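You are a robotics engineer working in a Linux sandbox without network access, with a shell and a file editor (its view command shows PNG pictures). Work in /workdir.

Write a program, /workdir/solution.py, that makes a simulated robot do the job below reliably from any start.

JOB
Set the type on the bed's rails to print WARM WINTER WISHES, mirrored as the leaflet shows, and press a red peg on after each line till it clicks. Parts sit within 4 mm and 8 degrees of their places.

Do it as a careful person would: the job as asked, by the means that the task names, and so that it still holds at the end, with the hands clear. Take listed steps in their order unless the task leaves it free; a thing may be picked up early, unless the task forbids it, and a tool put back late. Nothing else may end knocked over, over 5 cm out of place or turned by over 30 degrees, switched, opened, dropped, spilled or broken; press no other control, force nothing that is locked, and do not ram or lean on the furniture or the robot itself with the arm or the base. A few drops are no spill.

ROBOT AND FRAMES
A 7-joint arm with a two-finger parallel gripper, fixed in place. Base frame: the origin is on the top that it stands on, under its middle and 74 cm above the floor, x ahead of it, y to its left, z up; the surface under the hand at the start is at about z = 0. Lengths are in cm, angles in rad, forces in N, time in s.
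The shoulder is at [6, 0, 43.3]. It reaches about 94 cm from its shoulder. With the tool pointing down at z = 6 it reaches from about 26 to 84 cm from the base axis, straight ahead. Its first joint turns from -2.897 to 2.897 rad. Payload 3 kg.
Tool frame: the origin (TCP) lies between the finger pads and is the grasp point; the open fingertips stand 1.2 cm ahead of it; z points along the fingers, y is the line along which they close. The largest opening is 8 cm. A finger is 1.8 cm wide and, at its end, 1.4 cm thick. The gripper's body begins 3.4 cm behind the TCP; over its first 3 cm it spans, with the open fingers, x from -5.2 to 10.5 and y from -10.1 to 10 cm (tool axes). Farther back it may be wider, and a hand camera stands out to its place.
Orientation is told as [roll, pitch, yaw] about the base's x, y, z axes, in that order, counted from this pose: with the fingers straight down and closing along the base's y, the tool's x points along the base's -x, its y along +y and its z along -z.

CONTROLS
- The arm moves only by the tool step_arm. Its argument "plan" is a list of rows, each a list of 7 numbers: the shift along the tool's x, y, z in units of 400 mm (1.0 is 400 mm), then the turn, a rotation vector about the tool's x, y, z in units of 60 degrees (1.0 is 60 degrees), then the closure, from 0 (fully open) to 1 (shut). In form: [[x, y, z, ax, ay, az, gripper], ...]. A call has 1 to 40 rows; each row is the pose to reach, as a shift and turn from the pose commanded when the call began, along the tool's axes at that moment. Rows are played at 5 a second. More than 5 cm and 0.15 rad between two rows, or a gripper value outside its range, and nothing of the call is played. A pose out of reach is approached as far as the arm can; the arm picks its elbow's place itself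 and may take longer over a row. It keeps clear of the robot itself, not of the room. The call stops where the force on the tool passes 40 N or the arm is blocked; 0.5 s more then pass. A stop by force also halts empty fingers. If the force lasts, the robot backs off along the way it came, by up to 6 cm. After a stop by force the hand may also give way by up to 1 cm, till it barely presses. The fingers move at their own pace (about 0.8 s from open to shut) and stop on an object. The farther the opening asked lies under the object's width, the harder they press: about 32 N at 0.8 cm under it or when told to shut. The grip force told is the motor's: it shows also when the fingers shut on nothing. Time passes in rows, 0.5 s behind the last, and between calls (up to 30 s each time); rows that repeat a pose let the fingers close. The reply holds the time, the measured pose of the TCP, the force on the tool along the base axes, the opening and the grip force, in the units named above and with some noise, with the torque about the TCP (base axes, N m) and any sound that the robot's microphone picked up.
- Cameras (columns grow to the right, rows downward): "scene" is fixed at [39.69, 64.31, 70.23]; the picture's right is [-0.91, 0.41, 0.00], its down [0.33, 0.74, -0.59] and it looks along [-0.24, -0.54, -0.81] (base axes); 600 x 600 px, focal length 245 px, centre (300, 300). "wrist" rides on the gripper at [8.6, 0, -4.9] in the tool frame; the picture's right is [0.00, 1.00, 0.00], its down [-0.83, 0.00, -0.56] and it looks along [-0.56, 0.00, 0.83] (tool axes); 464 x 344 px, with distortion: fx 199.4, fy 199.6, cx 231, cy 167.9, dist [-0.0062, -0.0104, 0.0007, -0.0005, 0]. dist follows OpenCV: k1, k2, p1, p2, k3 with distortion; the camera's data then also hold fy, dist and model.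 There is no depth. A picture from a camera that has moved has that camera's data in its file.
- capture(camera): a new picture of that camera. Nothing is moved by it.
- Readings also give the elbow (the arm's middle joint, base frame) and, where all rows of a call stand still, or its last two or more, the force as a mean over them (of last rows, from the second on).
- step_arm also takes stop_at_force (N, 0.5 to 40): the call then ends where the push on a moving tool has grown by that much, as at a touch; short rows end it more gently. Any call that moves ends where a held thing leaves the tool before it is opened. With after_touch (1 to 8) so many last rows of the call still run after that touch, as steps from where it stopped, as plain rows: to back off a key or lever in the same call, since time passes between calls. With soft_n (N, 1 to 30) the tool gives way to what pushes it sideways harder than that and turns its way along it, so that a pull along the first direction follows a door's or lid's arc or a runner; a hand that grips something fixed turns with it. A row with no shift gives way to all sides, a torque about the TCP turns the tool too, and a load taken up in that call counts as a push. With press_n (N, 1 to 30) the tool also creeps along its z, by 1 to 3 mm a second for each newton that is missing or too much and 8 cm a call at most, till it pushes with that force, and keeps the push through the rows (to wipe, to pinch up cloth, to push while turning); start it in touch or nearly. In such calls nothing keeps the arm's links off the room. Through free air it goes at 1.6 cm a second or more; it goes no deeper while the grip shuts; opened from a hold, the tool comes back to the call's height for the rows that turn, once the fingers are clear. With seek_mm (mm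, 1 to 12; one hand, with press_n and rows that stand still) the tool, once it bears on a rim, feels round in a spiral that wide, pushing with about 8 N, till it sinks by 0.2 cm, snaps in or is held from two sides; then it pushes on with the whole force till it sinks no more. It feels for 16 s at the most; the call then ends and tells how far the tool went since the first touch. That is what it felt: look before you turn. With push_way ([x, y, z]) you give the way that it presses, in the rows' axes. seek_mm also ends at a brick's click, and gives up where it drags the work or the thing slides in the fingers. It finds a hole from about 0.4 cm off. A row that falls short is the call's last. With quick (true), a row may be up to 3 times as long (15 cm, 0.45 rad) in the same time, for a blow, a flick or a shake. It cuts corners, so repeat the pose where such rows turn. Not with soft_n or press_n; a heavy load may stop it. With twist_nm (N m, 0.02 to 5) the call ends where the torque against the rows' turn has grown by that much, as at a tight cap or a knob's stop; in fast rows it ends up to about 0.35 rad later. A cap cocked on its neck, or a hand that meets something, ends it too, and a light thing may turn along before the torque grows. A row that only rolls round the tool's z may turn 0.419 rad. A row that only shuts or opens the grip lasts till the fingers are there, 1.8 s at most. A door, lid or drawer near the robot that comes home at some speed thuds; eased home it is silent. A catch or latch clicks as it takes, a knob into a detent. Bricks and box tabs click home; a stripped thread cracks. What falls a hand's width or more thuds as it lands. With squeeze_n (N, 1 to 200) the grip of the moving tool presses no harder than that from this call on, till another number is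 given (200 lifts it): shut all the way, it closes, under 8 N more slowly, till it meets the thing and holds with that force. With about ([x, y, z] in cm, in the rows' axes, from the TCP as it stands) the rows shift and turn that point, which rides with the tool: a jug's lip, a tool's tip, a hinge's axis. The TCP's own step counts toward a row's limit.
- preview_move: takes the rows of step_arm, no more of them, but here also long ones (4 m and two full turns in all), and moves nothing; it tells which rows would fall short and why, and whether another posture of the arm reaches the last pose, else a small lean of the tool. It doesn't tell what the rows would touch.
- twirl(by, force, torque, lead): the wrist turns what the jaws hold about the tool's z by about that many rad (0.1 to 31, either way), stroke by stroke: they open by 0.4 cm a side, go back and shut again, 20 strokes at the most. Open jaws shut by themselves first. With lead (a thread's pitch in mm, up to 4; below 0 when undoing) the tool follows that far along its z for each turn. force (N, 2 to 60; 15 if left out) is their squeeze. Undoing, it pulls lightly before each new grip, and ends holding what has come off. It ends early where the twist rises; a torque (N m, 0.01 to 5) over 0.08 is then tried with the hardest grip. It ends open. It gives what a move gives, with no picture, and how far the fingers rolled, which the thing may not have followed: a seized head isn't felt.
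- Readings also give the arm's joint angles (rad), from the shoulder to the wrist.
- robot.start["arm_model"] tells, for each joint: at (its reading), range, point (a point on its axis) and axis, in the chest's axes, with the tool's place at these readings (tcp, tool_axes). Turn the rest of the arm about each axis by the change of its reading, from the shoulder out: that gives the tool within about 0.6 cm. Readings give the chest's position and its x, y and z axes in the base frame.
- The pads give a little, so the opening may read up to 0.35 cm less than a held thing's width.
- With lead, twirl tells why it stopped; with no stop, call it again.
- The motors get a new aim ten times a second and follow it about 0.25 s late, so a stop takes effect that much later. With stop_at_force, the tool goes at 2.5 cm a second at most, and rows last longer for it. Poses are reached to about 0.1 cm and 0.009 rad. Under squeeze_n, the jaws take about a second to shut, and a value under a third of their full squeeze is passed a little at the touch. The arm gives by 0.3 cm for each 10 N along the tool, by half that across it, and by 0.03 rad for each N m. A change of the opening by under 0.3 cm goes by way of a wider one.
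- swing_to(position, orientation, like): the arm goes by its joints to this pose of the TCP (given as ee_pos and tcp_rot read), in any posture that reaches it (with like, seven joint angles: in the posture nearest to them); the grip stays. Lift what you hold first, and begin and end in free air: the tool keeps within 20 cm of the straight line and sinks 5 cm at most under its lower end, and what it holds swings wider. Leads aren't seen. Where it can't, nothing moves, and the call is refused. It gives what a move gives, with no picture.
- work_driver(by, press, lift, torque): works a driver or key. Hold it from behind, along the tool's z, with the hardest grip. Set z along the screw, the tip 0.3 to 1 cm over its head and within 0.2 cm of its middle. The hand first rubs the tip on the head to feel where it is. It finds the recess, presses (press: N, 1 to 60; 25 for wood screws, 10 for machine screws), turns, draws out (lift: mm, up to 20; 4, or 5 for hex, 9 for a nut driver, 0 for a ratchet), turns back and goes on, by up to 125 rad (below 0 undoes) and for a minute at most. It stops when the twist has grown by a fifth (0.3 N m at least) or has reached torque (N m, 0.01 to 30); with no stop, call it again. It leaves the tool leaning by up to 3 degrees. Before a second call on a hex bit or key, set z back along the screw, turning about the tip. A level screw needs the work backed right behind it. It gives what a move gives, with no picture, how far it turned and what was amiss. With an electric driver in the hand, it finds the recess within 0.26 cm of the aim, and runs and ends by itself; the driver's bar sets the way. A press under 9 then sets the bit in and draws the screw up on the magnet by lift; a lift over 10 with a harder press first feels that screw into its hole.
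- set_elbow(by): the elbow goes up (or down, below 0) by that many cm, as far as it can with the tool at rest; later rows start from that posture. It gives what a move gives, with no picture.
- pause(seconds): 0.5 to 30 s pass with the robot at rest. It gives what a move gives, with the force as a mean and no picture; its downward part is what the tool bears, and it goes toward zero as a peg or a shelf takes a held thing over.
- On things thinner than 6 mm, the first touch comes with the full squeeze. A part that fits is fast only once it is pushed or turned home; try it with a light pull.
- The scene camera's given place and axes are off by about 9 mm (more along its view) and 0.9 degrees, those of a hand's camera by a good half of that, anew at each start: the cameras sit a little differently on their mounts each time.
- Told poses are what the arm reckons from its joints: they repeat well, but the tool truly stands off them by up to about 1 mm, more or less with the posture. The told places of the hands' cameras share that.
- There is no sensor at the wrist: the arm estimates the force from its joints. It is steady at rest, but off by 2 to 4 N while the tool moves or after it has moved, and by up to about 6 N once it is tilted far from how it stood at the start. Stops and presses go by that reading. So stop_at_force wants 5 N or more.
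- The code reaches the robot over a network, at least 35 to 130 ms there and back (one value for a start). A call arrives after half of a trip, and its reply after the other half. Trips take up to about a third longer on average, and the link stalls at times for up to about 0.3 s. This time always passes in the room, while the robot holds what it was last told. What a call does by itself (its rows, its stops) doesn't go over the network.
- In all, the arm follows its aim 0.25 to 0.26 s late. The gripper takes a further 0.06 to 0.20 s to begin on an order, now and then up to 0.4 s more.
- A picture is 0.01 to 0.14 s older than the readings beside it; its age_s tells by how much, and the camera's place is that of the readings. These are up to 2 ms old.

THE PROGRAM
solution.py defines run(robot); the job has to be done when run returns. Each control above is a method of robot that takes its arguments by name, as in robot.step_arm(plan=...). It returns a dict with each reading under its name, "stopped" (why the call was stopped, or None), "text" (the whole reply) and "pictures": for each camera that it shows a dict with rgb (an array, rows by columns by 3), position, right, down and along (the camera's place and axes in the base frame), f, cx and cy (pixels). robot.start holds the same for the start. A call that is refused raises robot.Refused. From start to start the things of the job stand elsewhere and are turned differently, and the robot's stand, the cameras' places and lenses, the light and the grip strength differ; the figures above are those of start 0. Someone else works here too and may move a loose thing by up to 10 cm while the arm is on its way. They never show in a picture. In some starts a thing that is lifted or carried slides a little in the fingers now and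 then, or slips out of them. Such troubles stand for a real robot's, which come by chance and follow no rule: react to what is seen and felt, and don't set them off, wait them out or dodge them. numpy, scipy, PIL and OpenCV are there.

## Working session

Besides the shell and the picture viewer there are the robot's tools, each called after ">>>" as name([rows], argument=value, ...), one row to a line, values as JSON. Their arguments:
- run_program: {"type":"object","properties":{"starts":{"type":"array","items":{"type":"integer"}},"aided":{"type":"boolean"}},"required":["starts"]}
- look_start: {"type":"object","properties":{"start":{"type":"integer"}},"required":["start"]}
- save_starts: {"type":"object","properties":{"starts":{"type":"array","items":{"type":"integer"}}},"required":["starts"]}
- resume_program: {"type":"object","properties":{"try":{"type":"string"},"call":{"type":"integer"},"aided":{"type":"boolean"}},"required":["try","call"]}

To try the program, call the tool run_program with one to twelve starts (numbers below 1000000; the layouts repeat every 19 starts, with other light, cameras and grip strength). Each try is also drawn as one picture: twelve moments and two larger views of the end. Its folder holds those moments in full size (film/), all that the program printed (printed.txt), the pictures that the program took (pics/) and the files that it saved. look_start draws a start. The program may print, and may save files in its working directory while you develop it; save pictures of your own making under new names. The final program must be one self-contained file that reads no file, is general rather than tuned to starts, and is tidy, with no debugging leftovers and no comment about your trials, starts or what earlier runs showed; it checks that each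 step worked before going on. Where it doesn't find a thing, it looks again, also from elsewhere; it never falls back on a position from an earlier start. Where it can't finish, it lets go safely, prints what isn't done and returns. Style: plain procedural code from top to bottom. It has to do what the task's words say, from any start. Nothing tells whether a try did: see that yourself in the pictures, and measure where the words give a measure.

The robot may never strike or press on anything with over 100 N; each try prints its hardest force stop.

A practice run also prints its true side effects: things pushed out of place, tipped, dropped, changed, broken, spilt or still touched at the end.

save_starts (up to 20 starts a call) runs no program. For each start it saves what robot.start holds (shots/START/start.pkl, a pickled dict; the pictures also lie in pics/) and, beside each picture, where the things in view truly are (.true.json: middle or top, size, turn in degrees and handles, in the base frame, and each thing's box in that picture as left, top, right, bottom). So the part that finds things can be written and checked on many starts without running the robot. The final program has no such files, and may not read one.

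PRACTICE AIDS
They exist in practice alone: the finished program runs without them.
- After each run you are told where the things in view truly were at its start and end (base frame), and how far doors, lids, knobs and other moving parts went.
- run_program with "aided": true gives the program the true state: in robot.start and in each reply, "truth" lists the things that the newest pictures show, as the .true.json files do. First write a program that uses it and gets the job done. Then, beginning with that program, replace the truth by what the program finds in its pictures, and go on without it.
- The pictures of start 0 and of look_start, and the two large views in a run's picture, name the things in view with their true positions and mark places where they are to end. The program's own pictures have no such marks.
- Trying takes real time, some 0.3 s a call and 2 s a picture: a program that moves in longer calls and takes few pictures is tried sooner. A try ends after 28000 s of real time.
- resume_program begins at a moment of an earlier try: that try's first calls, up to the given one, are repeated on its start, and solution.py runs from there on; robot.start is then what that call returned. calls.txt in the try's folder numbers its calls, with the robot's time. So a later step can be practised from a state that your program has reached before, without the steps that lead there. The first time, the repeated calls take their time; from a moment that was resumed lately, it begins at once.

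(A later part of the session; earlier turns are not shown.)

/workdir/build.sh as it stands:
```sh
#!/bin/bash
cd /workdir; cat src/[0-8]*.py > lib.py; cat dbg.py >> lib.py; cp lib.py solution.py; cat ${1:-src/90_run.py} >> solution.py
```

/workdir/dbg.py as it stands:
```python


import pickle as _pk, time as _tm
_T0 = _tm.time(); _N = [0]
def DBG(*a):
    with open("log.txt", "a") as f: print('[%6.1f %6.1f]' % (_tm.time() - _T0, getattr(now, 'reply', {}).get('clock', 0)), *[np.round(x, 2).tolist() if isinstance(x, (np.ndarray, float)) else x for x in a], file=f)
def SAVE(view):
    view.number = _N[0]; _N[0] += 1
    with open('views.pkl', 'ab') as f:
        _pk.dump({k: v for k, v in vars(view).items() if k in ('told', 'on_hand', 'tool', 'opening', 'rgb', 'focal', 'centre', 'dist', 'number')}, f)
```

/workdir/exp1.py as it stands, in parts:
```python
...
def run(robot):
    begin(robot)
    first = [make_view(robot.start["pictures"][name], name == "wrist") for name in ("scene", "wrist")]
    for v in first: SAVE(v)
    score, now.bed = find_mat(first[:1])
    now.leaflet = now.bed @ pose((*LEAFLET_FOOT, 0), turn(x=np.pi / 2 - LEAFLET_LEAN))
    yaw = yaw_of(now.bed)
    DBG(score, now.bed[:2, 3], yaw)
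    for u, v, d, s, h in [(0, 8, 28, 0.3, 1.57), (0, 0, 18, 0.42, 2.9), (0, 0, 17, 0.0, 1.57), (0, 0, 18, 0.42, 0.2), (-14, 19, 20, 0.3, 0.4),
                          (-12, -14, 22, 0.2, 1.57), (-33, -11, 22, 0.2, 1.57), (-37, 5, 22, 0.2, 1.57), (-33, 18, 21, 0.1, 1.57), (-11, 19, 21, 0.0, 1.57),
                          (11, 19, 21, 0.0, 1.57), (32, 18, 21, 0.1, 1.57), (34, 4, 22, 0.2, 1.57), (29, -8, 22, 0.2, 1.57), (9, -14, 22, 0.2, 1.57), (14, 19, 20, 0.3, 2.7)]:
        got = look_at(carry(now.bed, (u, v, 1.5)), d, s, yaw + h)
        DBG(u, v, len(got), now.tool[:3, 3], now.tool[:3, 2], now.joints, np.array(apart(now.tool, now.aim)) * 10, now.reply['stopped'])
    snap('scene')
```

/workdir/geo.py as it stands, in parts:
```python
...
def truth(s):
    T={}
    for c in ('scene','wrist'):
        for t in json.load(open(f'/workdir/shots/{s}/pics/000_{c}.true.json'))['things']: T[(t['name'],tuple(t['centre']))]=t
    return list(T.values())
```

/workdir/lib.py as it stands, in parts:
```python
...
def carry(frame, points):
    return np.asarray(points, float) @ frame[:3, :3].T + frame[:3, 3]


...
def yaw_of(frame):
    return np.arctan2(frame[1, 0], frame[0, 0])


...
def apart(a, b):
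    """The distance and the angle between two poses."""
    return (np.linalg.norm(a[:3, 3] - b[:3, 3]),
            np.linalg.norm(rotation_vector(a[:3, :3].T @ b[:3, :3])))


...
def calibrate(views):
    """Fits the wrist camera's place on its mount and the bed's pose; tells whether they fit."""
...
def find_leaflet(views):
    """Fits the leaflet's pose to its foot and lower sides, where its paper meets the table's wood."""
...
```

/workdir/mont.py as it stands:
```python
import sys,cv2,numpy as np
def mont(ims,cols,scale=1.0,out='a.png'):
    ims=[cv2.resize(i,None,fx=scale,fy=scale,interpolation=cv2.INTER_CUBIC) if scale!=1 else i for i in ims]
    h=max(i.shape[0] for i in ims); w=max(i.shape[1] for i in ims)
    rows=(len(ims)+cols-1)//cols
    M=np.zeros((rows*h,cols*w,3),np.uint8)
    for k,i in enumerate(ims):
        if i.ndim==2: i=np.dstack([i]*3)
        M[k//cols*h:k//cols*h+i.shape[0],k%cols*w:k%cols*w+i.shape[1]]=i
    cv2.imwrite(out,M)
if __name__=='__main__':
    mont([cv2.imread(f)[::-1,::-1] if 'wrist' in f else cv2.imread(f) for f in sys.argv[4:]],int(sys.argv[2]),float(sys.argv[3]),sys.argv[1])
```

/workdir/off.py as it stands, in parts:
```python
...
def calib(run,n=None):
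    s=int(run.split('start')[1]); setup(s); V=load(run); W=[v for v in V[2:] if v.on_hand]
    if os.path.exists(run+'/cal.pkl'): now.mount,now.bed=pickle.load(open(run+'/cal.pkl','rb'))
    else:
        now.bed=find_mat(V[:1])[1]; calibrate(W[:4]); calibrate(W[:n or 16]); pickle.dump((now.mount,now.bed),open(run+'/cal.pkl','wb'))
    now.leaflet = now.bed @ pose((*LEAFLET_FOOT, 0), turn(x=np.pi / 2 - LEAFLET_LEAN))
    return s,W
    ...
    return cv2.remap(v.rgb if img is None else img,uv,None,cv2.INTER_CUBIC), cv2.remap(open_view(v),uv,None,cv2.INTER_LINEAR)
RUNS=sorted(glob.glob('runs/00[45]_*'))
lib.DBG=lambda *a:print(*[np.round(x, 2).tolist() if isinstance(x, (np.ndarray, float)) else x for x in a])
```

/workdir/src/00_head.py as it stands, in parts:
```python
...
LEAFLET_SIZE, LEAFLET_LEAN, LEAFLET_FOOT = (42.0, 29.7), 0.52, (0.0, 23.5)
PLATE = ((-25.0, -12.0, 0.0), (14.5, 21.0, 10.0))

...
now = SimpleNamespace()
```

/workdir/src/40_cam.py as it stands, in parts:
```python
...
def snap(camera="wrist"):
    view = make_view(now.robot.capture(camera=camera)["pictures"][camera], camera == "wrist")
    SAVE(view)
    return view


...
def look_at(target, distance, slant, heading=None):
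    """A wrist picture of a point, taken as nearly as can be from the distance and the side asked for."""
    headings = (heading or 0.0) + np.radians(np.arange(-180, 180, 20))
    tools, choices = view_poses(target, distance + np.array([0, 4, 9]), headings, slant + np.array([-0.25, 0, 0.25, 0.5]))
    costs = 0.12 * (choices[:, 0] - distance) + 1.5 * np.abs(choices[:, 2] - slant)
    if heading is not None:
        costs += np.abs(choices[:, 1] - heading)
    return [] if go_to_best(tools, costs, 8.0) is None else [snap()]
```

```bash
cd /workdir && cat > v1.py <<'EOF'
from off import *
run=sys.argv[1]
s,W=calib(run)
idx=[int(a) for a in sys.argv[4:]] or range(len(W))
mont([W[k].rgb[::-1,::-1,::-1] for k in idx],int(sys.argv[2]),float(sys.argv[3]),'a.png')
print(len(W))
for t in truth(s): print(t)
EOF
python3 v1.py runs/005_start5 4 1.0 | cut -c1-220; ls runs/005_start5; cat runs/005_start5/log.txt | grep -v travel | cut -c1-200
```

```text
15
{'name': 'letter w block', 'centre': [66.5, 14.8, 2.1], 'size': [3.0, 3.0, 2.3], 'yaw': 130.0, 'tilt': 0, 'foot_top_z': [0.9, 3.2], 'box': [252, 180, 270, 198]}
{'name': 'letter a block', 'centre': [45.2, 28.7, 1.1], 'size': [2.2, 3.0, 2.3], 'yaw': 130.0, 'tilt': 90, 'foot_top_z': [0.0, 2.2], 'box': [332, 86, 354, 109]}
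{'name': 'letter r block', 'centre': [35.1, 19.7, 1.2], 'size': [2.1, 3.0, 2.3], 'yaw': -39.0, 'tilt': 0, 'foot_top_z': [0.0, 2.3], 'box': [293, 20, 319, 47]}
{'name': 'letter m block', 'centre': [32.0, -12.4, 2.1], 'size': [2.3, 3.0, 2.3], 'yaw': 161.0, 'tilt': 0, 'foot_top_z': [0.9, 3.2], 'box': [81, -2, 111, 26]}
{'name': 'snowflake block', 'centre': [29.9, -36.3, 1.2], 'size': [2.7, 3.0, 2.3], 'yaw': -38.0, 'tilt': 0, 'foot_top_z': [0.0, 2.3]}
{'name': 'letter w block', 'centre': [15.6, -18.1, 1.7], 'size': [3.0, 3.0, 2.3], 'yaw': 120.0, 'tilt': 19, 'foot_top_z': [0.0, 3.4]}
{'name': 'letter i block', 'centre': [17.9, -22.5, 0.7], 'size': [1.3, 3.0, 2.3], 'yaw': 35.0, 'tilt': 90, 'foot_top_z': [0.0, 1.3]}
{'name': 'letter n block', 'centre': [62.2, 23.3, 2.1], 'size': [2.0, 3.0, 2.3], 'yaw': 26.0, 'tilt': 0, 'foot_top_z': [0.9, 3.2], 'box': [291, 166, 308, 182]}
{'name': 'letter t block', 'centre': [28.6, 23.4, 1.2], 'size': [2.4, 3.0, 2.3], 'yaw': -80.0, 'tilt': 0, 'foot_top_z': [0.0, 2.3], 'box': [327, -20, 352, -3]}
{'name': 'letter e block', 'centre': [29.9, -17.6, 2.1], 'size': [1.9, 3.0, 2.3], 'yaw': -29.0, 'tilt': 0, 'foot_top_z': [0.9, 3.2], 'box': [41, -18, 75, 11]}
{'name': 'letter r block', 'centre': [63.1, 7.0, 2.1], 'size': [2.1, 3.0, 2.3], 'yaw': 4.0, 'tilt': 0, 'foot_top_z': [0.9, 3.2], 'box': [222, 171, 235, 185]}
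{'name': 'letter w block', 'centre': [28.6, -26.0, 2.1], 'size': [3.0, 3.0, 2.3], 'yaw': -83.0, 'tilt': 0, 'foot_top_z': [0.9, 3.2], 'box': [-7, -13, 23, 8]}
{'name': 'letter i block', 'centre': [59.9, 40.4, 1.2], 'size': [1.3, 3.0, 2.3], 'yaw': -112.0, 'tilt': 0, 'foot_top_z': [0.0, 2.3], 'box': [366, 156, 384, 172]}
{'name': 'letter s block', 'centre': [21.1, -15.7, 2.1], 'size': [2.2, 3.0, 2.3], 'yaw': -26.0, 'tilt': 0, 'foot_top_z': [0.9, 3.2]}
{'name': 'letter h block', 'centre': [45.1, -3.8, 2.1], 'size': [2.0, 3.0, 2.3], 'yaw': -56.0, 'tilt': 0, 'foot_top_z': [0.9, 3.2], 'box': [157, 88, 179, 111]}
{'name': 'letter e block', 'centre': [54.9, -5.2, 2.1], 'size': [1.9, 3.0, 2.3], 'yaw': -79.0, 'tilt': 0, 'foot_top_z': [0.9, 3.2], 'box': [162, 138, 178, 156]}
cal.pkl
calls.txt
film
film.png
log.txt
pics
printed.txt
solution.py
views.pkl
[   0.2    0.0] 0.77 [42.0, 6.0] -2.37
[   2.7    2.2] 0 8 1 [47.38, 0.44, 22.37] [-0.08, 0.09, -0.99] [0.05, 0.05, -0.06, 2.62, 0.17, 0.56, 0.66] [0.62, 0.06] None
[   5.7    4.8] 0 0 1 [43.09, 6.65, 13.04] [0.0, 0.0, -1.0] [0.08, 0.3, 0.06, 2.75, -0.17, 0.1, -0.22] [0.17, 0.0] None
[   9.6    8.9] 0 0 1 [46.08, 1.77, 10.55] [-0.28, 0.29, -0.91] [-0.13, 0.45, 0.1, 2.45, 0.45, 0.59, 0.36] [0.38, 0.04] None
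[  12.4   11.9] 0 0 1 [41.3, 4.97, 13.06] [0.0, -0.0, -1.0] [0.51, 0.29, -0.21, 2.78, 0.64, 0.1, 1.84] [0.3, 0.04] None
[  15.4   13.9] -14 19 1 [64.55, 0.11, 14.74] [0.04, 0.11, -0.99] [0.24, 0.59, -0.23, 2.07, 0.51, 0.49, 1.57] [1.11, 0.04] None
[  18.4   16.8] -12 -14 1 [43.0, 22.3, 16.4] [-0.15, 0.15, -0.98] [0.37, 0.27, 0.15, 2.55, 0.43, 0.41, 0.92] [0.48, 0.06] None
[  20.7   18.7] -33 -11 1 [60.12, 34.7, 16.37] [-0.15, 0.16, -0.98] [0.47, 0.69, 0.07, 1.78, 0.26, 0.74, 1.13] [0.43, 0.02] None
[  23.0   20.3] -37 5 1 [74.19, 25.91, 16.42] [-0.15, 0.16, -0.98] [0.31, 0.96, 0.02, 1.26, 0.22, 1.02, 1.0] [0.89, 0.02] None
[  25.2   21.6] -33 18 1 [78.93, 15.21, 15.72] [-0.05, 0.05, -1.0] [0.24, 1.0, -0.07, 1.23, 0.14, 0.96, 0.92] [0.41, 0.05] None
[  27.6   23.6] -11 19 1 [64.8, -1.8, 15.62] [-0.11, 0.12, -0.99] [0.01, 0.6, -0.06, 1.96, 0.23, 0.72, 0.58] [0.59, 0.05] None
[  30.4   25.4] 11 19 1 [48.98, -17.05, 15.57] [-0.12, 0.12, -0.99] [-0.22, 0.36, -0.15, 2.4, 0.24, 0.55, 0.22] [0.26, 0.05] None
[  32.6   27.3] 32 18 1 [34.58, -32.41, 15.09] [-0.21, 0.23, -0.95] [-0.51, 0.39, -0.31, 2.38, 0.18, 0.72, -0.17] [0.73, 0.05] None
[  34.6   28.8] 34 4 1 [24.93, -25.15, 15.27] [-0.31, 0.32, -0.89] [-0.5, 0.22, -0.38, 2.66, 0.07, 0.74, -0.14] [1.07, 0.06] None
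[  34.6   28.8] 29 -8 0 [24.93, -25.15, 15.27] [-0.31, 0.32, -0.89] [-0.5, 0.22, -0.38, 2.66, 0.07, 0.74, -0.14] [1.07, 0.06] None
[  37.9   31.3] 9 -14 1 [30.33, 5.12, 15.18] [-0.31, 0.32, -0.89] [-0.05, 0.07, 0.16, 2.93, 0.7, 0.56, 0.23] [0.36, 0.06] None
[  40.8   33.9] 14 19 1 [47.01, -16.73, 14.77] [-0.11, -0.04, -0.99] [-0.25, 0.34, -0.12, 2.5, -0.09, 0.39, -0.61] [0.77, 0.03] None
```

View /workdir/a.png

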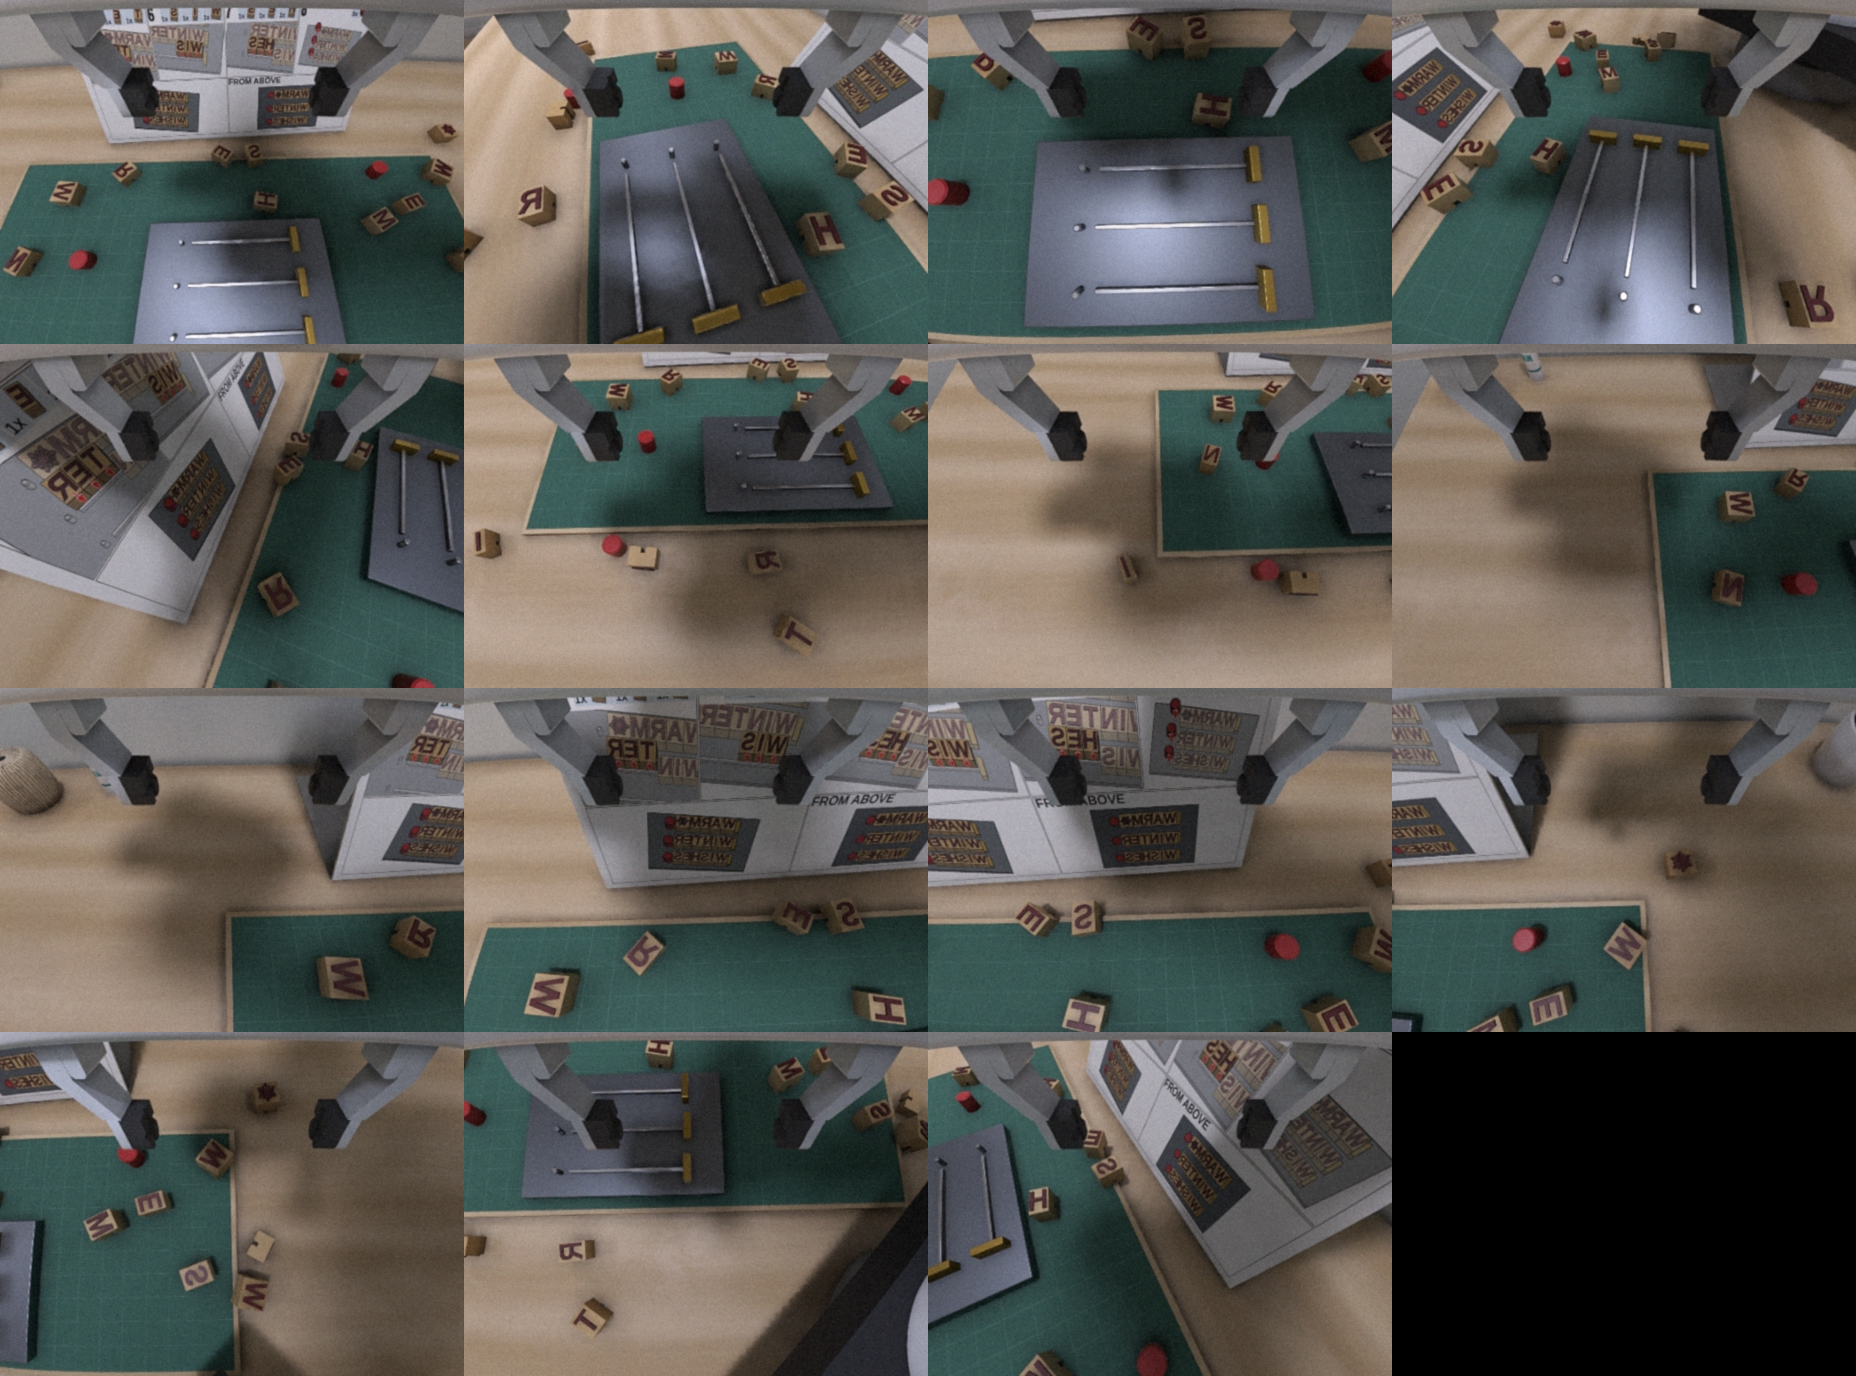

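```bash
cd /workdir && python3 - <<'EOF'
import re
s=open('src/00_head.py').read()
s=s.replace("PLATE = ((-25.0, -12.0, 0.0), (14.5, 21.0, 10.0))","PLATE = ((-25.0, -12.6, 0.0), (15.0, 21.7, 10.0))")
open('src/00_head.py','w').write(s)
s=open('src/40_cam.py').read()
s=s.replace("distance + np.array([0, 4, 9]), headings, slant + np.array([-0.25, 0, 0.25, 0.5]))","distance + np.array([0, 4, 9, 15]), headings, slant + np.arange(-0.5, 0.6, 0.25))")
open('src/40_cam.py','w').write(s)
s=open('exp1.py').read()
s=s.replace("    snap('scene')\n","""    snap('scene')
    W = [v for v in _V if v.on_hand][1:]
    calibrate(W[:4]); calibrate(W); find_leaflet(W)
    yaw = yaw_of(now.bed)
    for u, v, d, s, h in [(-6, 0, 13.5, 0.6, 0.0), (-6, 0, 13.5, 0.6, 3.14), (-5, 0, 13.5, 0.6, 1.57), (5, 0, 13.5, 0.6, 0.0), (5, 0, 13.5, 0.6, 1.57)]:
        got = look_at(carry(now.bed, (u, v, 2.2)), d, s, yaw + h)
        DBG(u, v, len(got), now.tool[:3, 3], now.tool[:3, 2], now.joints, np.array(apart(now.tool, now.aim)) * 10, now.reply['stopped'])
""")
open('exp1.py','w').write(s)
s=open('dbg.py').read()
s=s.replace("_T0 = _tm.time(); _N = [0]","_T0 = _tm.time(); _N = [0]; _V = []").replace("    view.number = _N[0]; _N[0] += 1\n","    view.number = _N[0]; _N[0] += 1; _V.append(view)\n")
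open('dbg.py','w').write(s)
EOF
./build.sh exp1.py; python3 - <<'EOF'
import sys; sys.path.insert(0,'/workdir')
from geo import *
for s in range(19):
    print(s,[(t['name'].split()[1][:1] if 'letter' in t['name'] else t['name'][:4],t['tilt'],t['foot_top_z']) for t in truth(s) if t['tilt']>3])
EOF
```

```text
0 []
1 [('w', 90, [0.0, 3.0]), ('w', 19, [0.0, 3.2]), ('r', 29, [0.0, 3.5]), ('e', 29, [0.0, 3.5])]
2 [('n', 19, [0.0, 3.2]), ('s', 90, [0.0, 2.2])]
3 [('snow', 90, [0.0, 2.7]), ('i', 23, [0.0, 3.4]), ('t', 20, [0.0, 3.2])]
4 [('m', 20, [0.0, 3.2]), ('e', 23, [0.0, 3.5])]
5 [('a', 90, [0.0, 2.2]), ('w', 19, [0.0, 3.4]), ('i', 90, [0.0, 1.3])]
6 [('a', 90, [0.0, 2.2]), ('m', 29, [0.0, 3.5])]
7 [('m', 28, [0.0, 3.7]), ('snow', 25, [0.0, 3.4]), ('w', 25, [0.0, 3.6]), ('s', 20, [0.0, 3.4])]
8 [('m', 29, [0.0, 3.5]), ('snow', 19, [0.0, 3.2]), ('r', 90, [0.0, 2.1])]
9 [('e', 29, [0.0, 3.5])]
10 [('i', 24, [0.0, 3.4]), ('r', 90, [0.0, 2.1]), ('s', 90, [0.0, 2.2])]
11 [('r', 90, [0.0, 2.1]), ('w', 19, [0.0, 3.1])]
12 [('i', 20, [0.0, 3.2]), ('n', 90, [0.0, 2.0]), ('s', 23, [0.0, 3.6])]
13 [('a', 90, [0.0, 2.2])]
14 [('m', 90, [0.0, 2.3])]
15 [('w', 21, [0.0, 3.2]), ('w', 29, [0.0, 3.5])]
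16 [('m', 90, [0.0, 2.3]), ('w', 24, [0.0, 3.6]), ('t', 90, [0.0, 2.4]), ('h', 21, [0.0, 3.2])]
17 [('e', 90, [0.0, 1.9]), ('w', 20, [0.0, 3.2]), ('s', 29, [0.0, 3.5])]
18 [('t', 90, [0.0, 2.4]), ('s', 90, [0.0, 2.2])]
```

>>> run_program(starts=[12,13,14,16,17,18,19,25,34])

```text
start 12: the program ran to its end; ended at 67 s after 75 calls; force stops 0; side effects: none; picture: runs/006_start12/film.png
truly, at the start (base frame, cm): letter w block middle [21.1, 67.7, 2.1], turned 132.0 degrees; letter a block middle [5.7, 46.5, 1.2], turned -175.0 degrees; letter r block middle [36.8, 55.3, 2.1], turned -81.0 degrees; letter m block middle [41.4, 38.5, 2.1], turned -51.0 degrees; snowflake block middle [38.3, 17.1, 2.1], turned 173.0 degrees; letter w block middle [32.1, 25.0, 2.1], turned -97.0 degrees; letter i block middle [13.5, 38.7, 1.6], turned -86.0 degrees; letter n block middle [16.3, 80.4, 1.0], turned 33.0 degrees; letter t block middle [25.2, 73.8, 2.1], turned 140.0 degrees; letter e block middle [23.1, 16.5, 2.1], turned -69.0 degrees; letter r block middle [42.8, 52.0, 2.1], turned -17.0 degrees; letter w block middle [31.9, 6.2, 1.2], turned -157.0 degrees; letter i block middle [5.9, 60.3, 1.2], turned 32.0 degrees; letter s block middle [43.9, 26.4, 1.8], turned 123.0 degrees; letter h block middle [36.2, 34.4, 2.1], turned -156.0 degrees; letter e block middle [41.0, 67.3, 2.1], turned 54.0 degrees
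truly, at the end (base frame, cm): letter w block middle [21.1, 67.7, 2.1], turned 132.0 degrees; letter a block middle [5.7, 46.5, 1.2], turned -175.0 degrees; letter r block middle [36.8, 55.3, 2.1], turned -81.0 degrees; letter m block middle [41.4, 38.5, 2.1], turned -51.0 degrees; snowflake block middle [38.3, 17.1, 2.1], turned 173.0 degrees; letter w block middle [32.1, 25.0, 2.1], turned -97.0 degrees; letter i block middle [13.5, 38.7, 1.6], turned -86.0 degrees; letter n block middle [16.3, 80.4, 1.0], turned 33.0 degrees; letter t block middle [25.2, 73.8, 2.1], turned 140.0 degrees; letter e block middle [23.1, 16.5, 2.1], turned -69.0 degrees; letter r block middle [42.8, 52.0, 2.1], turned -17.0 degrees; letter w block middle [31.9, 6.2, 1.2], turned -157.0 degrees; letter i block middle [5.9, 60.3, 1.2], turned 32.0 degrees; letter s block middle [43.9, 26.4, 1.8], turned 123.0 degrees; letter h block middle [36.2, 34.4, 2.1], turned -156.0 degrees; letter e block middle [41.0, 67.3, 2.1], turned 54.0 degrees

start 13: the program ran to its end; ended at 62 s after 45 calls; force stops 0; side effects: none; picture: runs/006_start13/film.png
truly, at the start (base frame, cm): letter w block middle [12.9, 74.1, 1.2], turned 117.0 degrees; letter a block middle [46.6, 47.6, 1.1], turned 20.0 degrees; letter r block middle [30.6, 75.3, 2.1], turned -35.0 degrees; letter m block middle [37.5, 17.2, 2.1], turned 74.0 degrees; snowflake block middle [37.8, 9.6, 2.1], turned -165.0 degrees; letter w block middle [37.4, 47.2, 2.1], turned 47.0 degrees; letter i block middle [32.9, 3.0, 1.2], turned 159.0 degrees; letter n block middle [39.5, 59.9, 2.1], turned -91.0 degrees; letter t block middle [8.1, 34.9, 1.2], turned 113.0 degrees; letter e block middle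 [22.5, 13.7, 2.1], turned 94.0 degrees; letter r block middle [8.1, 47.4, 1.2], turned -176.0 degrees; letter w block middle [22.0, 5.6, 1.2], turned 155.0 degrees; letter i block middle [44.2, 56.5, 1.2], turned -164.0 degrees; letter s block middle [23.1, 22.1, 2.1], turned 102.0 degrees; letter h block middle [29.9, 9.8, 2.1], turned 65.0 degrees; letter e block middle [12.6, 60.1, 1.2], turned 74.0 degrees
truly, at the end (base frame, cm): letter w block middle [12.9, 74.1, 1.2], turned 117.0 degrees; letter a block middle [46.6, 47.6, 1.1], turned 20.0 degrees; letter r block middle [30.6, 75.3, 2.1], turned -35.0 degrees; letter m block middle [37.5, 17.2, 2.1], turned 74.0 degrees; snowflake block middle [37.8, 9.6, 2.1], turned -165.0 degrees; letter w block middle [37.4, 47.2, 2.1], turned 47.0 degrees; letter i block middle [32.9, 3.0, 1.2], turned 159.0 degrees; letter n block middle [39.5, 59.9, 2.1], turned -91.0 degrees; letter e block middle [22.5, 13.7, 2.1], turned 94.0 degrees; letter r block middle [8.1, 47.4, 1.2], turned -176.0 degrees; letter w block middle [22.0, 5.6, 1.2], turned 155.0 degrees; letter i block middle [44.2, 56.5, 1.2], turned -164.0 degrees; letter s block middle [23.1, 22.1, 2.1], turned 102.0 degrees; letter h block middle [29.9, 9.8, 2.1], turned 65.0 degrees; letter e block middle [12.6, 60.1, 1.2], turned 74.0 degrees; letter s block middle [45.7, 27.6, 1.1], turned 16.0 degrees

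start 14: the program ran to its end; ended at 61 s after 45 calls; force stops 0; side effects: none; picture: runs/006_start14/film.png
truly, at the start (base frame, cm): letter w block middle [33.2, 58.1, 2.1], turned 124.0 degrees; letter a block middle [16.6, 73.0, 1.2], turned 100.0 degrees; letter r block middle [22.1, 55.3, 2.1], turned 74.0 degrees; letter m block middle [45.5, 29.3, 1.2], turned 2.0 degrees; snowflake block middle [41.1, 12.1, 2.1], turned -132.0 degrees; letter w block middle [38.0, 32.6, 2.1], turned 2.0 degrees; letter i block middle [6.1, 32.4, 1.2], turned 134.0 degrees; letter n block middle [42.6, 46.0, 2.1], turned -44.0 degrees; letter t block middle [41.0, 56.9, 2.1], turned -106.0 degrees; letter e block middle [28.3, 6.3, 2.1], turned 41.0 degrees; letter r block middle [5.6, 39.2, 1.2], turned -178.0 degrees; letter w block middle [6.6, 25.4, 1.2], turned 158.0 degrees; letter i block middle [10.6, 36.4, 1.2], turned -173.0 degrees; letter s block middle [35.2, 7.4, 2.1], turned -175.0 degrees; letter h block middle [22.0, 11.5, 2.1], turned -122.0 degrees; letter e block middle [8.5, 44.8, 1.2], turned -51.0 degrees
truly, at the end (base frame, cm): letter w block middle [33.2, 58.1, 2.1], turned 124.0 degrees; letter a block middle [16.6, 73.0, 1.2], turned 100.0 degrees; letter r block middle [22.1, 55.3, 2.1], turned 74.0 degrees; letter m block middle [45.5, 29.3, 1.2], turned 2.0 degrees; snowflake block middle [41.1, 12.1, 2.1], turned -132.0 degrees; letter w block middle [38.0, 32.6, 2.1], turned 2.0 degrees; letter i block middle [6.1, 32.4, 1.2], turned 134.0 degrees; letter n block middle [42.6, 46.0, 2.1], turned -44.0 degrees; letter t block middle [41.0, 56.9, 2.1], turned -106.0 degrees; letter e block middle [28.3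, 6.3, 2.1], turned 41.0 degrees; letter r block middle [5.6, 39.2, 1.2], turned -178.0 degrees; letter w block middle [6.6, 25.4, 1.2], turned 158.0 degrees; letter i block middle [10.6, 36.4, 1.2], turned -173.0 degrees; letter s block middle [35.2, 7.4, 2.1], turned -175.0 degrees; letter h block middle [22.0, 11.5, 2.1], turned -122.0 degrees; letter e block middle [8.5, 44.8, 1.2], turned -51.0 degrees

start 16: the program ran to its end; ended at 60 s after 45 calls; force stops 0; side effects: none; picture: runs/006_start16/film.png
truly, at the start (base frame, cm): letter w block middle [24.7, 63.6, 2.1], turned -93.0 degrees; letter a block middle [5.2, 64.8, 1.2], turned -88.0 degrees; letter r block middle [23.3, 76.1, 1.2], turned 44.0 degrees; letter m block middle [45.9, 13.6, 1.2], turned 2.0 degrees; snowflake block middle [13.3, 49.5, 1.2], turned -99.0 degrees; letter w block middle [43.9, 41.2, 1.8], turned 167.0 degrees; letter i block middle [18.2, 2.0, 1.2], turned 71.0 degrees; letter n block middle [29.0, 59.0, 2.1], turned 85.0 degrees; letter t block middle [18.7, 75.2, 1.2], turned 62.0 degrees; letter e block middle [38.5, 25.0, 2.1], turned -81.0 degrees; letter r block middle [39.1, 60.6, 2.1], turned -23.0 degrees; letter w block middle [44.6, 2.9, 1.2], turned 126.0 degrees; letter i block middle [4.7, 36.3, 1.2], turned -175.0 degrees; letter s block middle [11.8, 35.8, 1.2], turned -108.0 degrees; letter h block middle [44.4, 34.7, 1.6], turned -86.0 degrees; letter e block middle [20.2, 63.3, 2.1], turned -147.0 degrees
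truly, at the end (base frame, cm): letter w block middle [24.7, 63.6, 2.1], turned -93.0 degrees; letter a block middle [5.2, 64.8, 1.2], turned -88.0 degrees; letter r block middle [23.3, 76.1, 1.2], turned 44.0 degrees; letter m block middle [45.9, 13.6, 1.2], turned 2.0 degrees; snowflake block middle [13.3, 49.5, 1.2], turned -99.0 degrees; letter w block middle [43.9, 41.2, 1.8], turned 167.0 degrees; letter i block middle [18.2, 2.0, 1.2], turned 71.0 degrees; letter n block middle [29.0, 59.0, 2.1], turned 85.0 degrees; letter t block middle [18.7, 75.2, 1.2], turned 62.0 degrees; letter e block middle [38.5, 25.0, 2.1], turned -81.0 degrees; letter r block middle [39.1, 60.6, 2.1], turned -23.0 degrees; letter w block middle [44.6, 2.9, 1.2], turned 126.0 degrees; letter s block middle [11.8, 35.8, 1.2], turned -108.0 degrees; letter h block middle [44.4, 34.7, 1.6], turned -86.0 degrees; letter e block middle [20.2, 63.3, 2.1], turned -147.0 degrees; letter s block middle [38.9, 31.0, 2.1], turned 14.0 degrees

start 17: the program ran to its end; ended at 81 s after 47 calls; force stops 0; side effects: none; picture: runs/006_start17/film.png
truly, at the start (base frame, cm): letter w block middle [50.7, 35.0, 1.2], turned 148.0 degrees; letter a block middle [52.5, 40.7, 1.2], turned 39.0 degrees; letter r block middle [67.8, 26.2, 1.2], turned -20.0 degrees; letter m block middle [30.6, -22.1, 2.1], turned -157.0 degrees; snowflake block middle [26.4, -28.9, 2.1], turned -18.0 degrees; letter w block middle [32.8, -27.0, 2.1], turned -60.0 degrees; letter i block middle [40.2, -16.1, 2.1], turned -32.0 degrees; letter n block middle [59.1, 17.7, 2.1], turned -153.0 degrees; letter t block middle [40.1, 32.6, 1.2], turned -91.0 degrees; letter e block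 middle [32.1, -33.0, 1.0], turned -38.0 degrees; letter r block middle [64.1, 11.9, 2.1], turned -148.0 degrees; letter w block middle [33.8, 15.3, 1.6], turned 74.0 degrees; letter i block middle [45.9, 24.0, 2.1], turned 30.0 degrees; letter s block middle [46.9, -15.1, 1.8], turned -102.0 degrees; letter h block middle [49.1, -3.3, 2.1], turned -124.0 degrees; letter e block middle [52.1, -7.3, 2.1], turned -59.0 degrees
truly, at the end (base frame, cm): letter r block middle [67.8, 26.2, 1.2], turned -20.0 degrees; letter m block middle [30.6, -22.1, 2.1], turned -157.0 degrees; snowflake block middle [26.4, -28.9, 2.1], turned -18.0 degrees; letter w block middle [32.8, -27.0, 2.1], turned -60.0 degrees; letter i block middle [40.2, -16.1, 2.1], turned -32.0 degrees; letter n block middle [59.1, 17.7, 2.1], turned -153.0 degrees; letter t block middle [40.1, 32.6, 1.2], turned -91.0 degrees; letter e block middle [32.1, -33.0, 1.0], turned -38.0 degrees; letter r block middle [64.1, 11.9, 2.1], turned -148.0 degrees; letter w block middle [33.8, 15.3, 1.6], turned 74.0 degrees; letter s block middle [46.9, -15.1, 1.8], turned -102.0 degrees; letter h block middle [49.1, -3.3, 2.1], turned -124.0 degrees; letter e block middle [52.1, -7.3, 2.1], turned -59.0 degrees; letter s block middle [11.8, -24.4, 1.2], turned 179.0 degrees; red locking peg middle [62.1, -2.2, 1.1], turned 45.0 degrees; red locking peg middle [23.2, -25.0, 2.0], turned 75.0 degrees

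start 18: the program ran to its end; ended at 59 s after 45 calls; force stops 0; side effects: none; picture: runs/006_start18/film.png
truly, at the start (base frame, cm): letter w block middle [69.7, 23.2, 2.1], turned 96.0 degrees; letter a block middle [66.9, 42.4, 2.1], turned -180.0 degrees; letter r block middle [76.5, 37.0, 1.2], turned 123.0 degrees; letter m block middle [25.5, 2.7, 2.1], turned 51.0 degrees; snowflake block middle [37.9, 27.0, 1.2], turned 28.0 degrees; letter w block middle [23.1, -5.0, 2.1], turned -52.0 degrees; letter i block middle [20.6, -12.5, 1.2], turned 131.0 degrees; letter n block middle [64.9, 13.4, 2.1], turned -23.0 degrees; letter t block middle [80.3, 23.4, 1.2], turned -84.0 degrees; letter e block middle [40.7, -11.5, 2.1], turned -59.0 degrees; letter r block middle [53.0, 48.7, 1.2], turned 124.0 degrees; letter w block middle [28.6, -13.7, 2.1], turned -169.0 degrees; letter i block middle [62.0, 39.8, 2.1], turned -15.0 degrees; letter s block middle [57.6, 0.5, 1.1], turned 150.0 degrees; letter h block middle [45.7, -7.5, 2.1], turned -72.0 degrees; letter e block middle [57.6, 41.4, 2.1], turned 157.0 degrees
truly, at the end (base frame, cm): letter w block middle [69.7, 23.2, 2.1], turned 96.0 degrees; letter a block middle [66.9, 42.4, 2.1], turned -180.0 degrees; letter r block middle [76.5, 37.0, 1.2], turned 123.0 degrees; letter m block middle [25.5, 2.7, 2.1], turned 51.0 degrees; snowflake block middle [37.9, 27.0, 1.2], turned 28.0 degrees; letter w block middle [23.1, -5.0, 2.1], turned -52.0 degrees; letter i block middle [20.6, -12.5, 1.2], turned 131.0 degrees; letter n block middle [64.9, 13.4, 2.1], turned -23.0 degrees; letter t block middle [80.3, 23.4, 1.2], turned -84.0 degrees; letter e block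 middle [40.7, -11.5, 2.1], turned -59.0 degrees; letter r block middle [53.0, 48.7, 1.2], turned 124.0 degrees; letter w block middle [28.6, -13.7, 2.1], turned -169.0 degrees; letter i block middle [62.0, 39.8, 2.1], turned -15.0 degrees; letter s block middle [57.6, 0.5, 1.1], turned 150.0 degrees; letter h block middle [45.7, -7.5, 2.1], turned -72.0 degrees; letter e block middle [57.6, 41.4, 2.1], turned 157.0 degrees

start 19: the program ran to its end; ended at 68 s after 45 calls; force stops 0; side effects: none; picture: runs/006_start19/film.png
truly, at the start (base frame, cm): letter w block middle [27.9, 19.4, 1.2], turned 91.0 degrees; letter a block middle [45.3, 23.6, 2.1], turned -155.0 degrees; letter r block middle [25.5, 6.6, 1.2], turned -127.0 degrees; letter m block middle [22.1, 12.6, 1.2], turned -116.0 degrees; snowflake block middle [33.4, -19.4, 2.1], turned 42.0 degrees; letter w block middle [31.0, -6.8, 2.1], turned 68.0 degrees; letter i block middle [30.9, -13.9, 2.1], turned 22.0 degrees; letter n block middle [61.0, 12.2, 2.1], turned 34.0 degrees; letter t block middle [61.4, 39.2, 1.2], turned 49.0 degrees; letter e block middle [19.9, -29.9, 1.2], turned -165.0 degrees; letter r block middle [43.4, 38.8, 1.2], turned 121.0 degrees; letter w block middle [26.1, -9.8, 2.1], turned 140.0 degrees; letter i block middle [45.4, 32.8, 1.2], turned 75.0 degrees; letter s block middle [11.8, -19.0, 1.2], turned 81.0 degrees; letter h block middle [51.9, 0.6, 2.1], turned 3.0 degrees; letter e block middle [58.4, 1.1, 2.1], turned -164.0 degrees
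truly, at the end (base frame, cm): letter w block middle [27.9, 19.4, 1.2], turned 91.0 degrees; letter r block middle [25.5, 6.6, 1.2], turned -127.0 degrees; letter m block middle [22.1, 12.6, 1.2], turned -116.0 degrees; snowflake block middle [33.4, -19.4, 2.1], turned 42.0 degrees; letter w block middle [31.0, -6.8, 2.1], turned 68.0 degrees; letter i block middle [30.9, -13.9, 2.1], turned 22.0 degrees; letter n block middle [61.0, 12.2, 2.1], turned 34.0 degrees; letter t block middle [61.4, 39.2, 1.2], turned 49.0 degrees; letter e block middle [19.9, -29.9, 1.2], turned -165.0 degrees; letter w block middle [26.1, -9.8, 2.1], turned 140.0 degrees; letter s block middle [11.8, -19.0, 1.2], turned 81.0 degrees; letter h block middle [51.9, 0.6, 2.1], turned 3.0 degrees; letter e block middle [58.4, 1.1, 2.1], turned -164.0 degrees; letter s block middle [30.9, -28.4, 2.1], turned -163.0 degrees; red locking peg middle [57.1, 26.0, 2.0], turned -91.0 degrees; red locking peg middle [31.1, 28.6, 1.1], turned -149.0 degrees

start 25: the program ran to its end; ended at 68 s after 45 calls; force stops 0; side effects: none; picture: runs/006_start25/film.png
truly, at the start (base frame, cm): letter w block middle [21.8, 72.1, 1.2], turned -43.0 degrees; letter a block middle [45.8, 49.0, 1.1], turned -125.0 degrees; letter r block middle [24.1, 60.4, 2.1], turned -44.0 degrees; letter m block middle [39.4, -6.4, 1.8], turned 30.0 degrees; snowflake block middle [25.8, 12.0, 2.1], turned -85.0 degrees; letter w block middle [35.1, 41.0, 2.1], turned -178.0 degrees; letter i block middle [34.0, -5.3, 2.1], turned 85.0 degrees; letter n block middle [34.7, 58.8, 2.1], turned -37.0 degrees; letter t block middle [35.7, 35.5, 2.1], turned 39.0 degrees; letter e block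 middle [40.1, 16.7, 2.1], turned 63.0 degrees; letter r block middle [11.0, 39.1, 1.2], turned -138.0 degrees; letter w block middle [42.0, 10.8, 2.1], turned -51.0 degrees; letter i block middle [25.4, 65.9, 1.2], turned 95.0 degrees; letter s block middle [40.0, 2.3, 2.1], turned 104.0 degrees; letter h block middle [21.3, 7.1, 2.1], turned 79.0 degrees; letter e block middle [39.1, 22.8, 2.1], turned -178.0 degrees
truly, at the end (base frame, cm): letter w block middle [21.8, 72.1, 1.2], turned -43.0 degrees; letter a block middle [45.8, 49.0, 1.1], turned -125.0 degrees; letter r block middle [24.1, 60.4, 2.1], turned -44.0 degrees; snowflake block middle [25.8, 12.0, 2.1], turned -85.0 degrees; letter w block middle [35.1, 41.0, 2.1], turned -178.0 degrees; letter n block middle [34.7, 58.8, 2.1], turned -37.0 degrees; letter t block middle [35.7, 35.5, 2.1], turned 39.0 degrees; letter e block middle [40.1, 16.7, 2.1], turned 63.0 degrees; letter r block middle [11.0, 39.1, 1.2], turned -138.0 degrees; letter i block middle [25.4, 65.9, 1.2], turned 95.0 degrees; letter s block middle [40.0, 2.3, 2.1], turned 104.0 degrees; letter h block middle [21.3, 7.1, 2.1], turned 79.0 degrees; letter e block middle [39.1, 22.8, 2.1], turned -178.0 degrees; red locking peg middle [42.4, 31.4, 2.0], turned 65.0 degrees; red locking peg middle [38.2, 45.4, 2.0], turned 137.0 degrees; red locking peg middle [4.5, 25.7, 1.1], turned -48.0 degrees

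start 34: the program ran to its end; ended at 62 s after 45 calls; force stops 0; side effects: none; picture: runs/006_start34/film.png
truly, at the start (base frame, cm): letter w block middle [72.7, -13.4, 1.6], turned -95.0 degrees; letter a block middle [79.9, -23.1, 1.2], turned -107.0 degrees; letter r block middle [71.6, -20.0, 2.1], turned -118.0 degrees; letter m block middle [14.0, -22.3, 2.1], turned 21.0 degrees; snowflake block middle [20.8, -28.1, 2.1], turned -141.0 degrees; letter w block middle [5.0, -14.4, 1.2], turned 40.0 degrees; letter i block middle [10.5, -39.9, 2.1], turned 39.0 degrees; letter n block middle [65.7, -41.9, 2.1], turned -45.0 degrees; letter t block middle [66.3, -16.8, 2.1], turned -170.0 degrees; letter e block middle [38.5, -13.4, 1.2], turned -78.0 degrees; letter r block middle [80.5, -17.9, 1.2], turned -11.0 degrees; letter w block middle [45.8, -43.7, 1.8], turned 10.0 degrees; letter i block middle [81.2, -38.1, 1.2], turned 30.0 degrees; letter s block middle [5.7, -35.8, 1.2], turned 169.0 degrees; letter h block middle [46.1, -6.6, 1.2], turned 67.0 degrees; letter e block middle [65.4, -36.1, 2.1], turned -5.0 degrees
truly, at the end (base frame, cm): letter w block middle [72.7, -13.4, 1.6], turned -95.0 degrees; letter a block middle [79.9, -23.1, 1.2], turned -107.0 degrees; letter r block middle [71.6, -20.0, 2.1], turned -118.0 degrees; letter m block middle [14.0, -22.3, 2.1], turned 21.0 degrees; snowflake block middle [20.8, -28.1, 2.1], turned -141.0 degrees; letter w block middle [5.0, -14.4, 1.2], turned 40.0 degrees; letter i block middle [10.5, -39.9, 2.1], turned 39.0 degrees; letter n block middle [65.7, -41.9, 2.1], turned -45.0 degrees; letter t block middle [66.3, -16.8, 2.1], turned -170.0 degrees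; letter r block middle [80.5, -17.9, 1.2], turned -11.0 degrees; letter w block middle [45.8, -43.7, 1.8], turned 10.0 degrees; letter i block middle [81.2, -38.1, 1.2], turned 30.0 degrees; letter s block middle [5.7, -35.8, 1.2], turned 169.0 degrees; letter h block middle [46.1, -6.6, 1.2], turned 67.0 degrees; letter e block middle [65.4, -36.1, 2.1], turned -5.0 degrees; letter s block middle [20.6, -44.3, 1.2], turned 86.0 degrees
```

```bash
cd /workdir && sed -i "s#RUNS=sorted(glob.glob('runs/00\[45\]_\*'))#RUNS=sorted(glob.glob('runs/00[456]_*'))#" off.py && for r in runs/006_*; do echo $r; grep -E "calib|leaflet" $r/log.txt | cut -c1-200; done; python3 v1.py runs/006_start19 2 2.0 16 17 18 19 | head -1
```

```text
runs/006_start12
[ 154.6   53.4] calib [0.0, 0.0, 0.0] [0.0, 0.0, 0.0] [25.0, 43.0] -90.0 9 0.0
[ 154.6   53.4] calib [0.0, 0.0, 0.0] [0.0, 0.0, 0.0] [25.0, 43.0] -90.0 9 0.0
[ 154.6   53.4] leaflet [0.0, 23.5] 0.0 0
runs/006_start13
[  47.1   37.1] calib [0.64, -0.21, 0.5] [0.03, -0.45, 0.33] [24.37, 43.64] -89.97 786 0.33
[  51.5   37.1] calib [0.65, -0.21, 0.51] [0.07, -0.45, 0.25] [24.37, 43.64] -89.93 1839 0.32
[  52.6   37.1] leaflet [1.3, 23.73] 0.83 526
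runs/006_start14
[  42.7   35.6] calib [0.12, -0.07, 0.15] [-0.15, -0.61, 0.24] [24.44, 33.5] -90.08 726 0.27
[  43.7   35.6] calib [0.1, -0.06, 0.15] [-0.12, -0.55, 0.16] [24.45, 33.5] -90.03 1745 0.25
[  45.2   35.6] leaflet [-1.41, 22.85] 1.42 466
runs/006_start16
[  47.4   36.1] calib [-0.24, -0.08, 0.91] [-0.55, 0.37, 0.38] [24.49, 38.47] -90.42 723 0.31
[  49.5   36.1] calib [-0.27, -0.09, 0.9] [-0.58, 0.56, -0.04] [24.49, 38.47] -89.97 1811 0.28
[  49.9   36.1] leaflet [0.75, 23.23] 0.38 506
runs/006_start17
[  50.0   39.4] calib [-0.28, -0.37, 0.1] [-0.21, -0.11, 0.25] [37.42, 2.92] -135.2 763 0.32
[  50.9   39.4] calib [-0.29, -0.38, 0.13] [-0.22, -0.02, 0.02] [37.42, 2.89] -135.01 1792 0.33
[  51.8   39.4] leaflet [1.34, 23.3] 1.45 574
runs/006_start18
[  47.5   36.3] calib [-0.12, 0.01, 0.07] [0.33, 0.0, 0.62] [44.51, 17.08] -135.24 777 0.27
[  51.4   36.3] calib [-0.15, -0.05, 0.08] [0.21, 0.15, 0.36] [44.55, 17.08] -135.04 1878 0.34
[  52.7   36.3] leaflet [-2.75, 23.69] -1.14 492
runs/006_start19
[  49.4   41.2] calib [-0.55, 0.2, -1.32] [0.06, 0.26, -0.06] [40.99, 6.39] -135.06 754 0.22
[  50.8   41.2] calib [-0.56, 0.2, -1.32] [0.05, 0.31, -0.14] [41.01, 6.38] -134.98 1876 0.26
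[  51.3   41.2] leaflet [-1.17, 22.76] -3.79 557
runs/006_start25
[  48.5   41.2] calib [-0.57, -0.5, 0.32] [-0.41, 0.08, 0.36] [24.5, 28.35] -90.04 768 0.32
[  49.5   41.2] calib [-0.58, -0.52, 0.31] [-0.43, 0.13, 0.31] [24.49, 28.4] -89.99 1814 0.27
[  49.9   41.2] leaflet [0.74, 23.3] -2.18 551
runs/006_start34
[  46.5   38.9] calib [0.27, 0.11, 0.06] [0.03, -0.41, 0.09] [43.51, -24.43] 180.04 773 0.26
[  50.6   38.9] calib [0.29, 0.09, 0.06] [-0.01, -0.46, 0.08] [43.52, -24.43] -179.94 1909 0.25
[  51.9   38.9] leaflet [0.94, 23.47] 1.62 537
calib [-0.55, 0.2, -1.32] [0.06, 0.26, -0.06] [40.99, 6.39] -135.06 754 0.22Traceback (most recent call last):
  File "/workdir/v1.py", line 7, in <module>
    for t in truth(s): print(t)
             ~~~~~^^^
  File "/workdir/geo.py", line 24, in truth
    for t in json.load(open(f'/workdir/shots/{s}/pics/000_{c}.true.json'))['things']: T[(t['name'],tuple(t['centre']))]=t
                       ~~~~^^^^^^^^^^^^^^^^^^^^^^^^^^^^^^^^^^^^^^^^^^^^^^
FileNotFoundError: [Errno 2] No such file or directory: '/workdir/shots/19/pics/000_scene.true.json'
```

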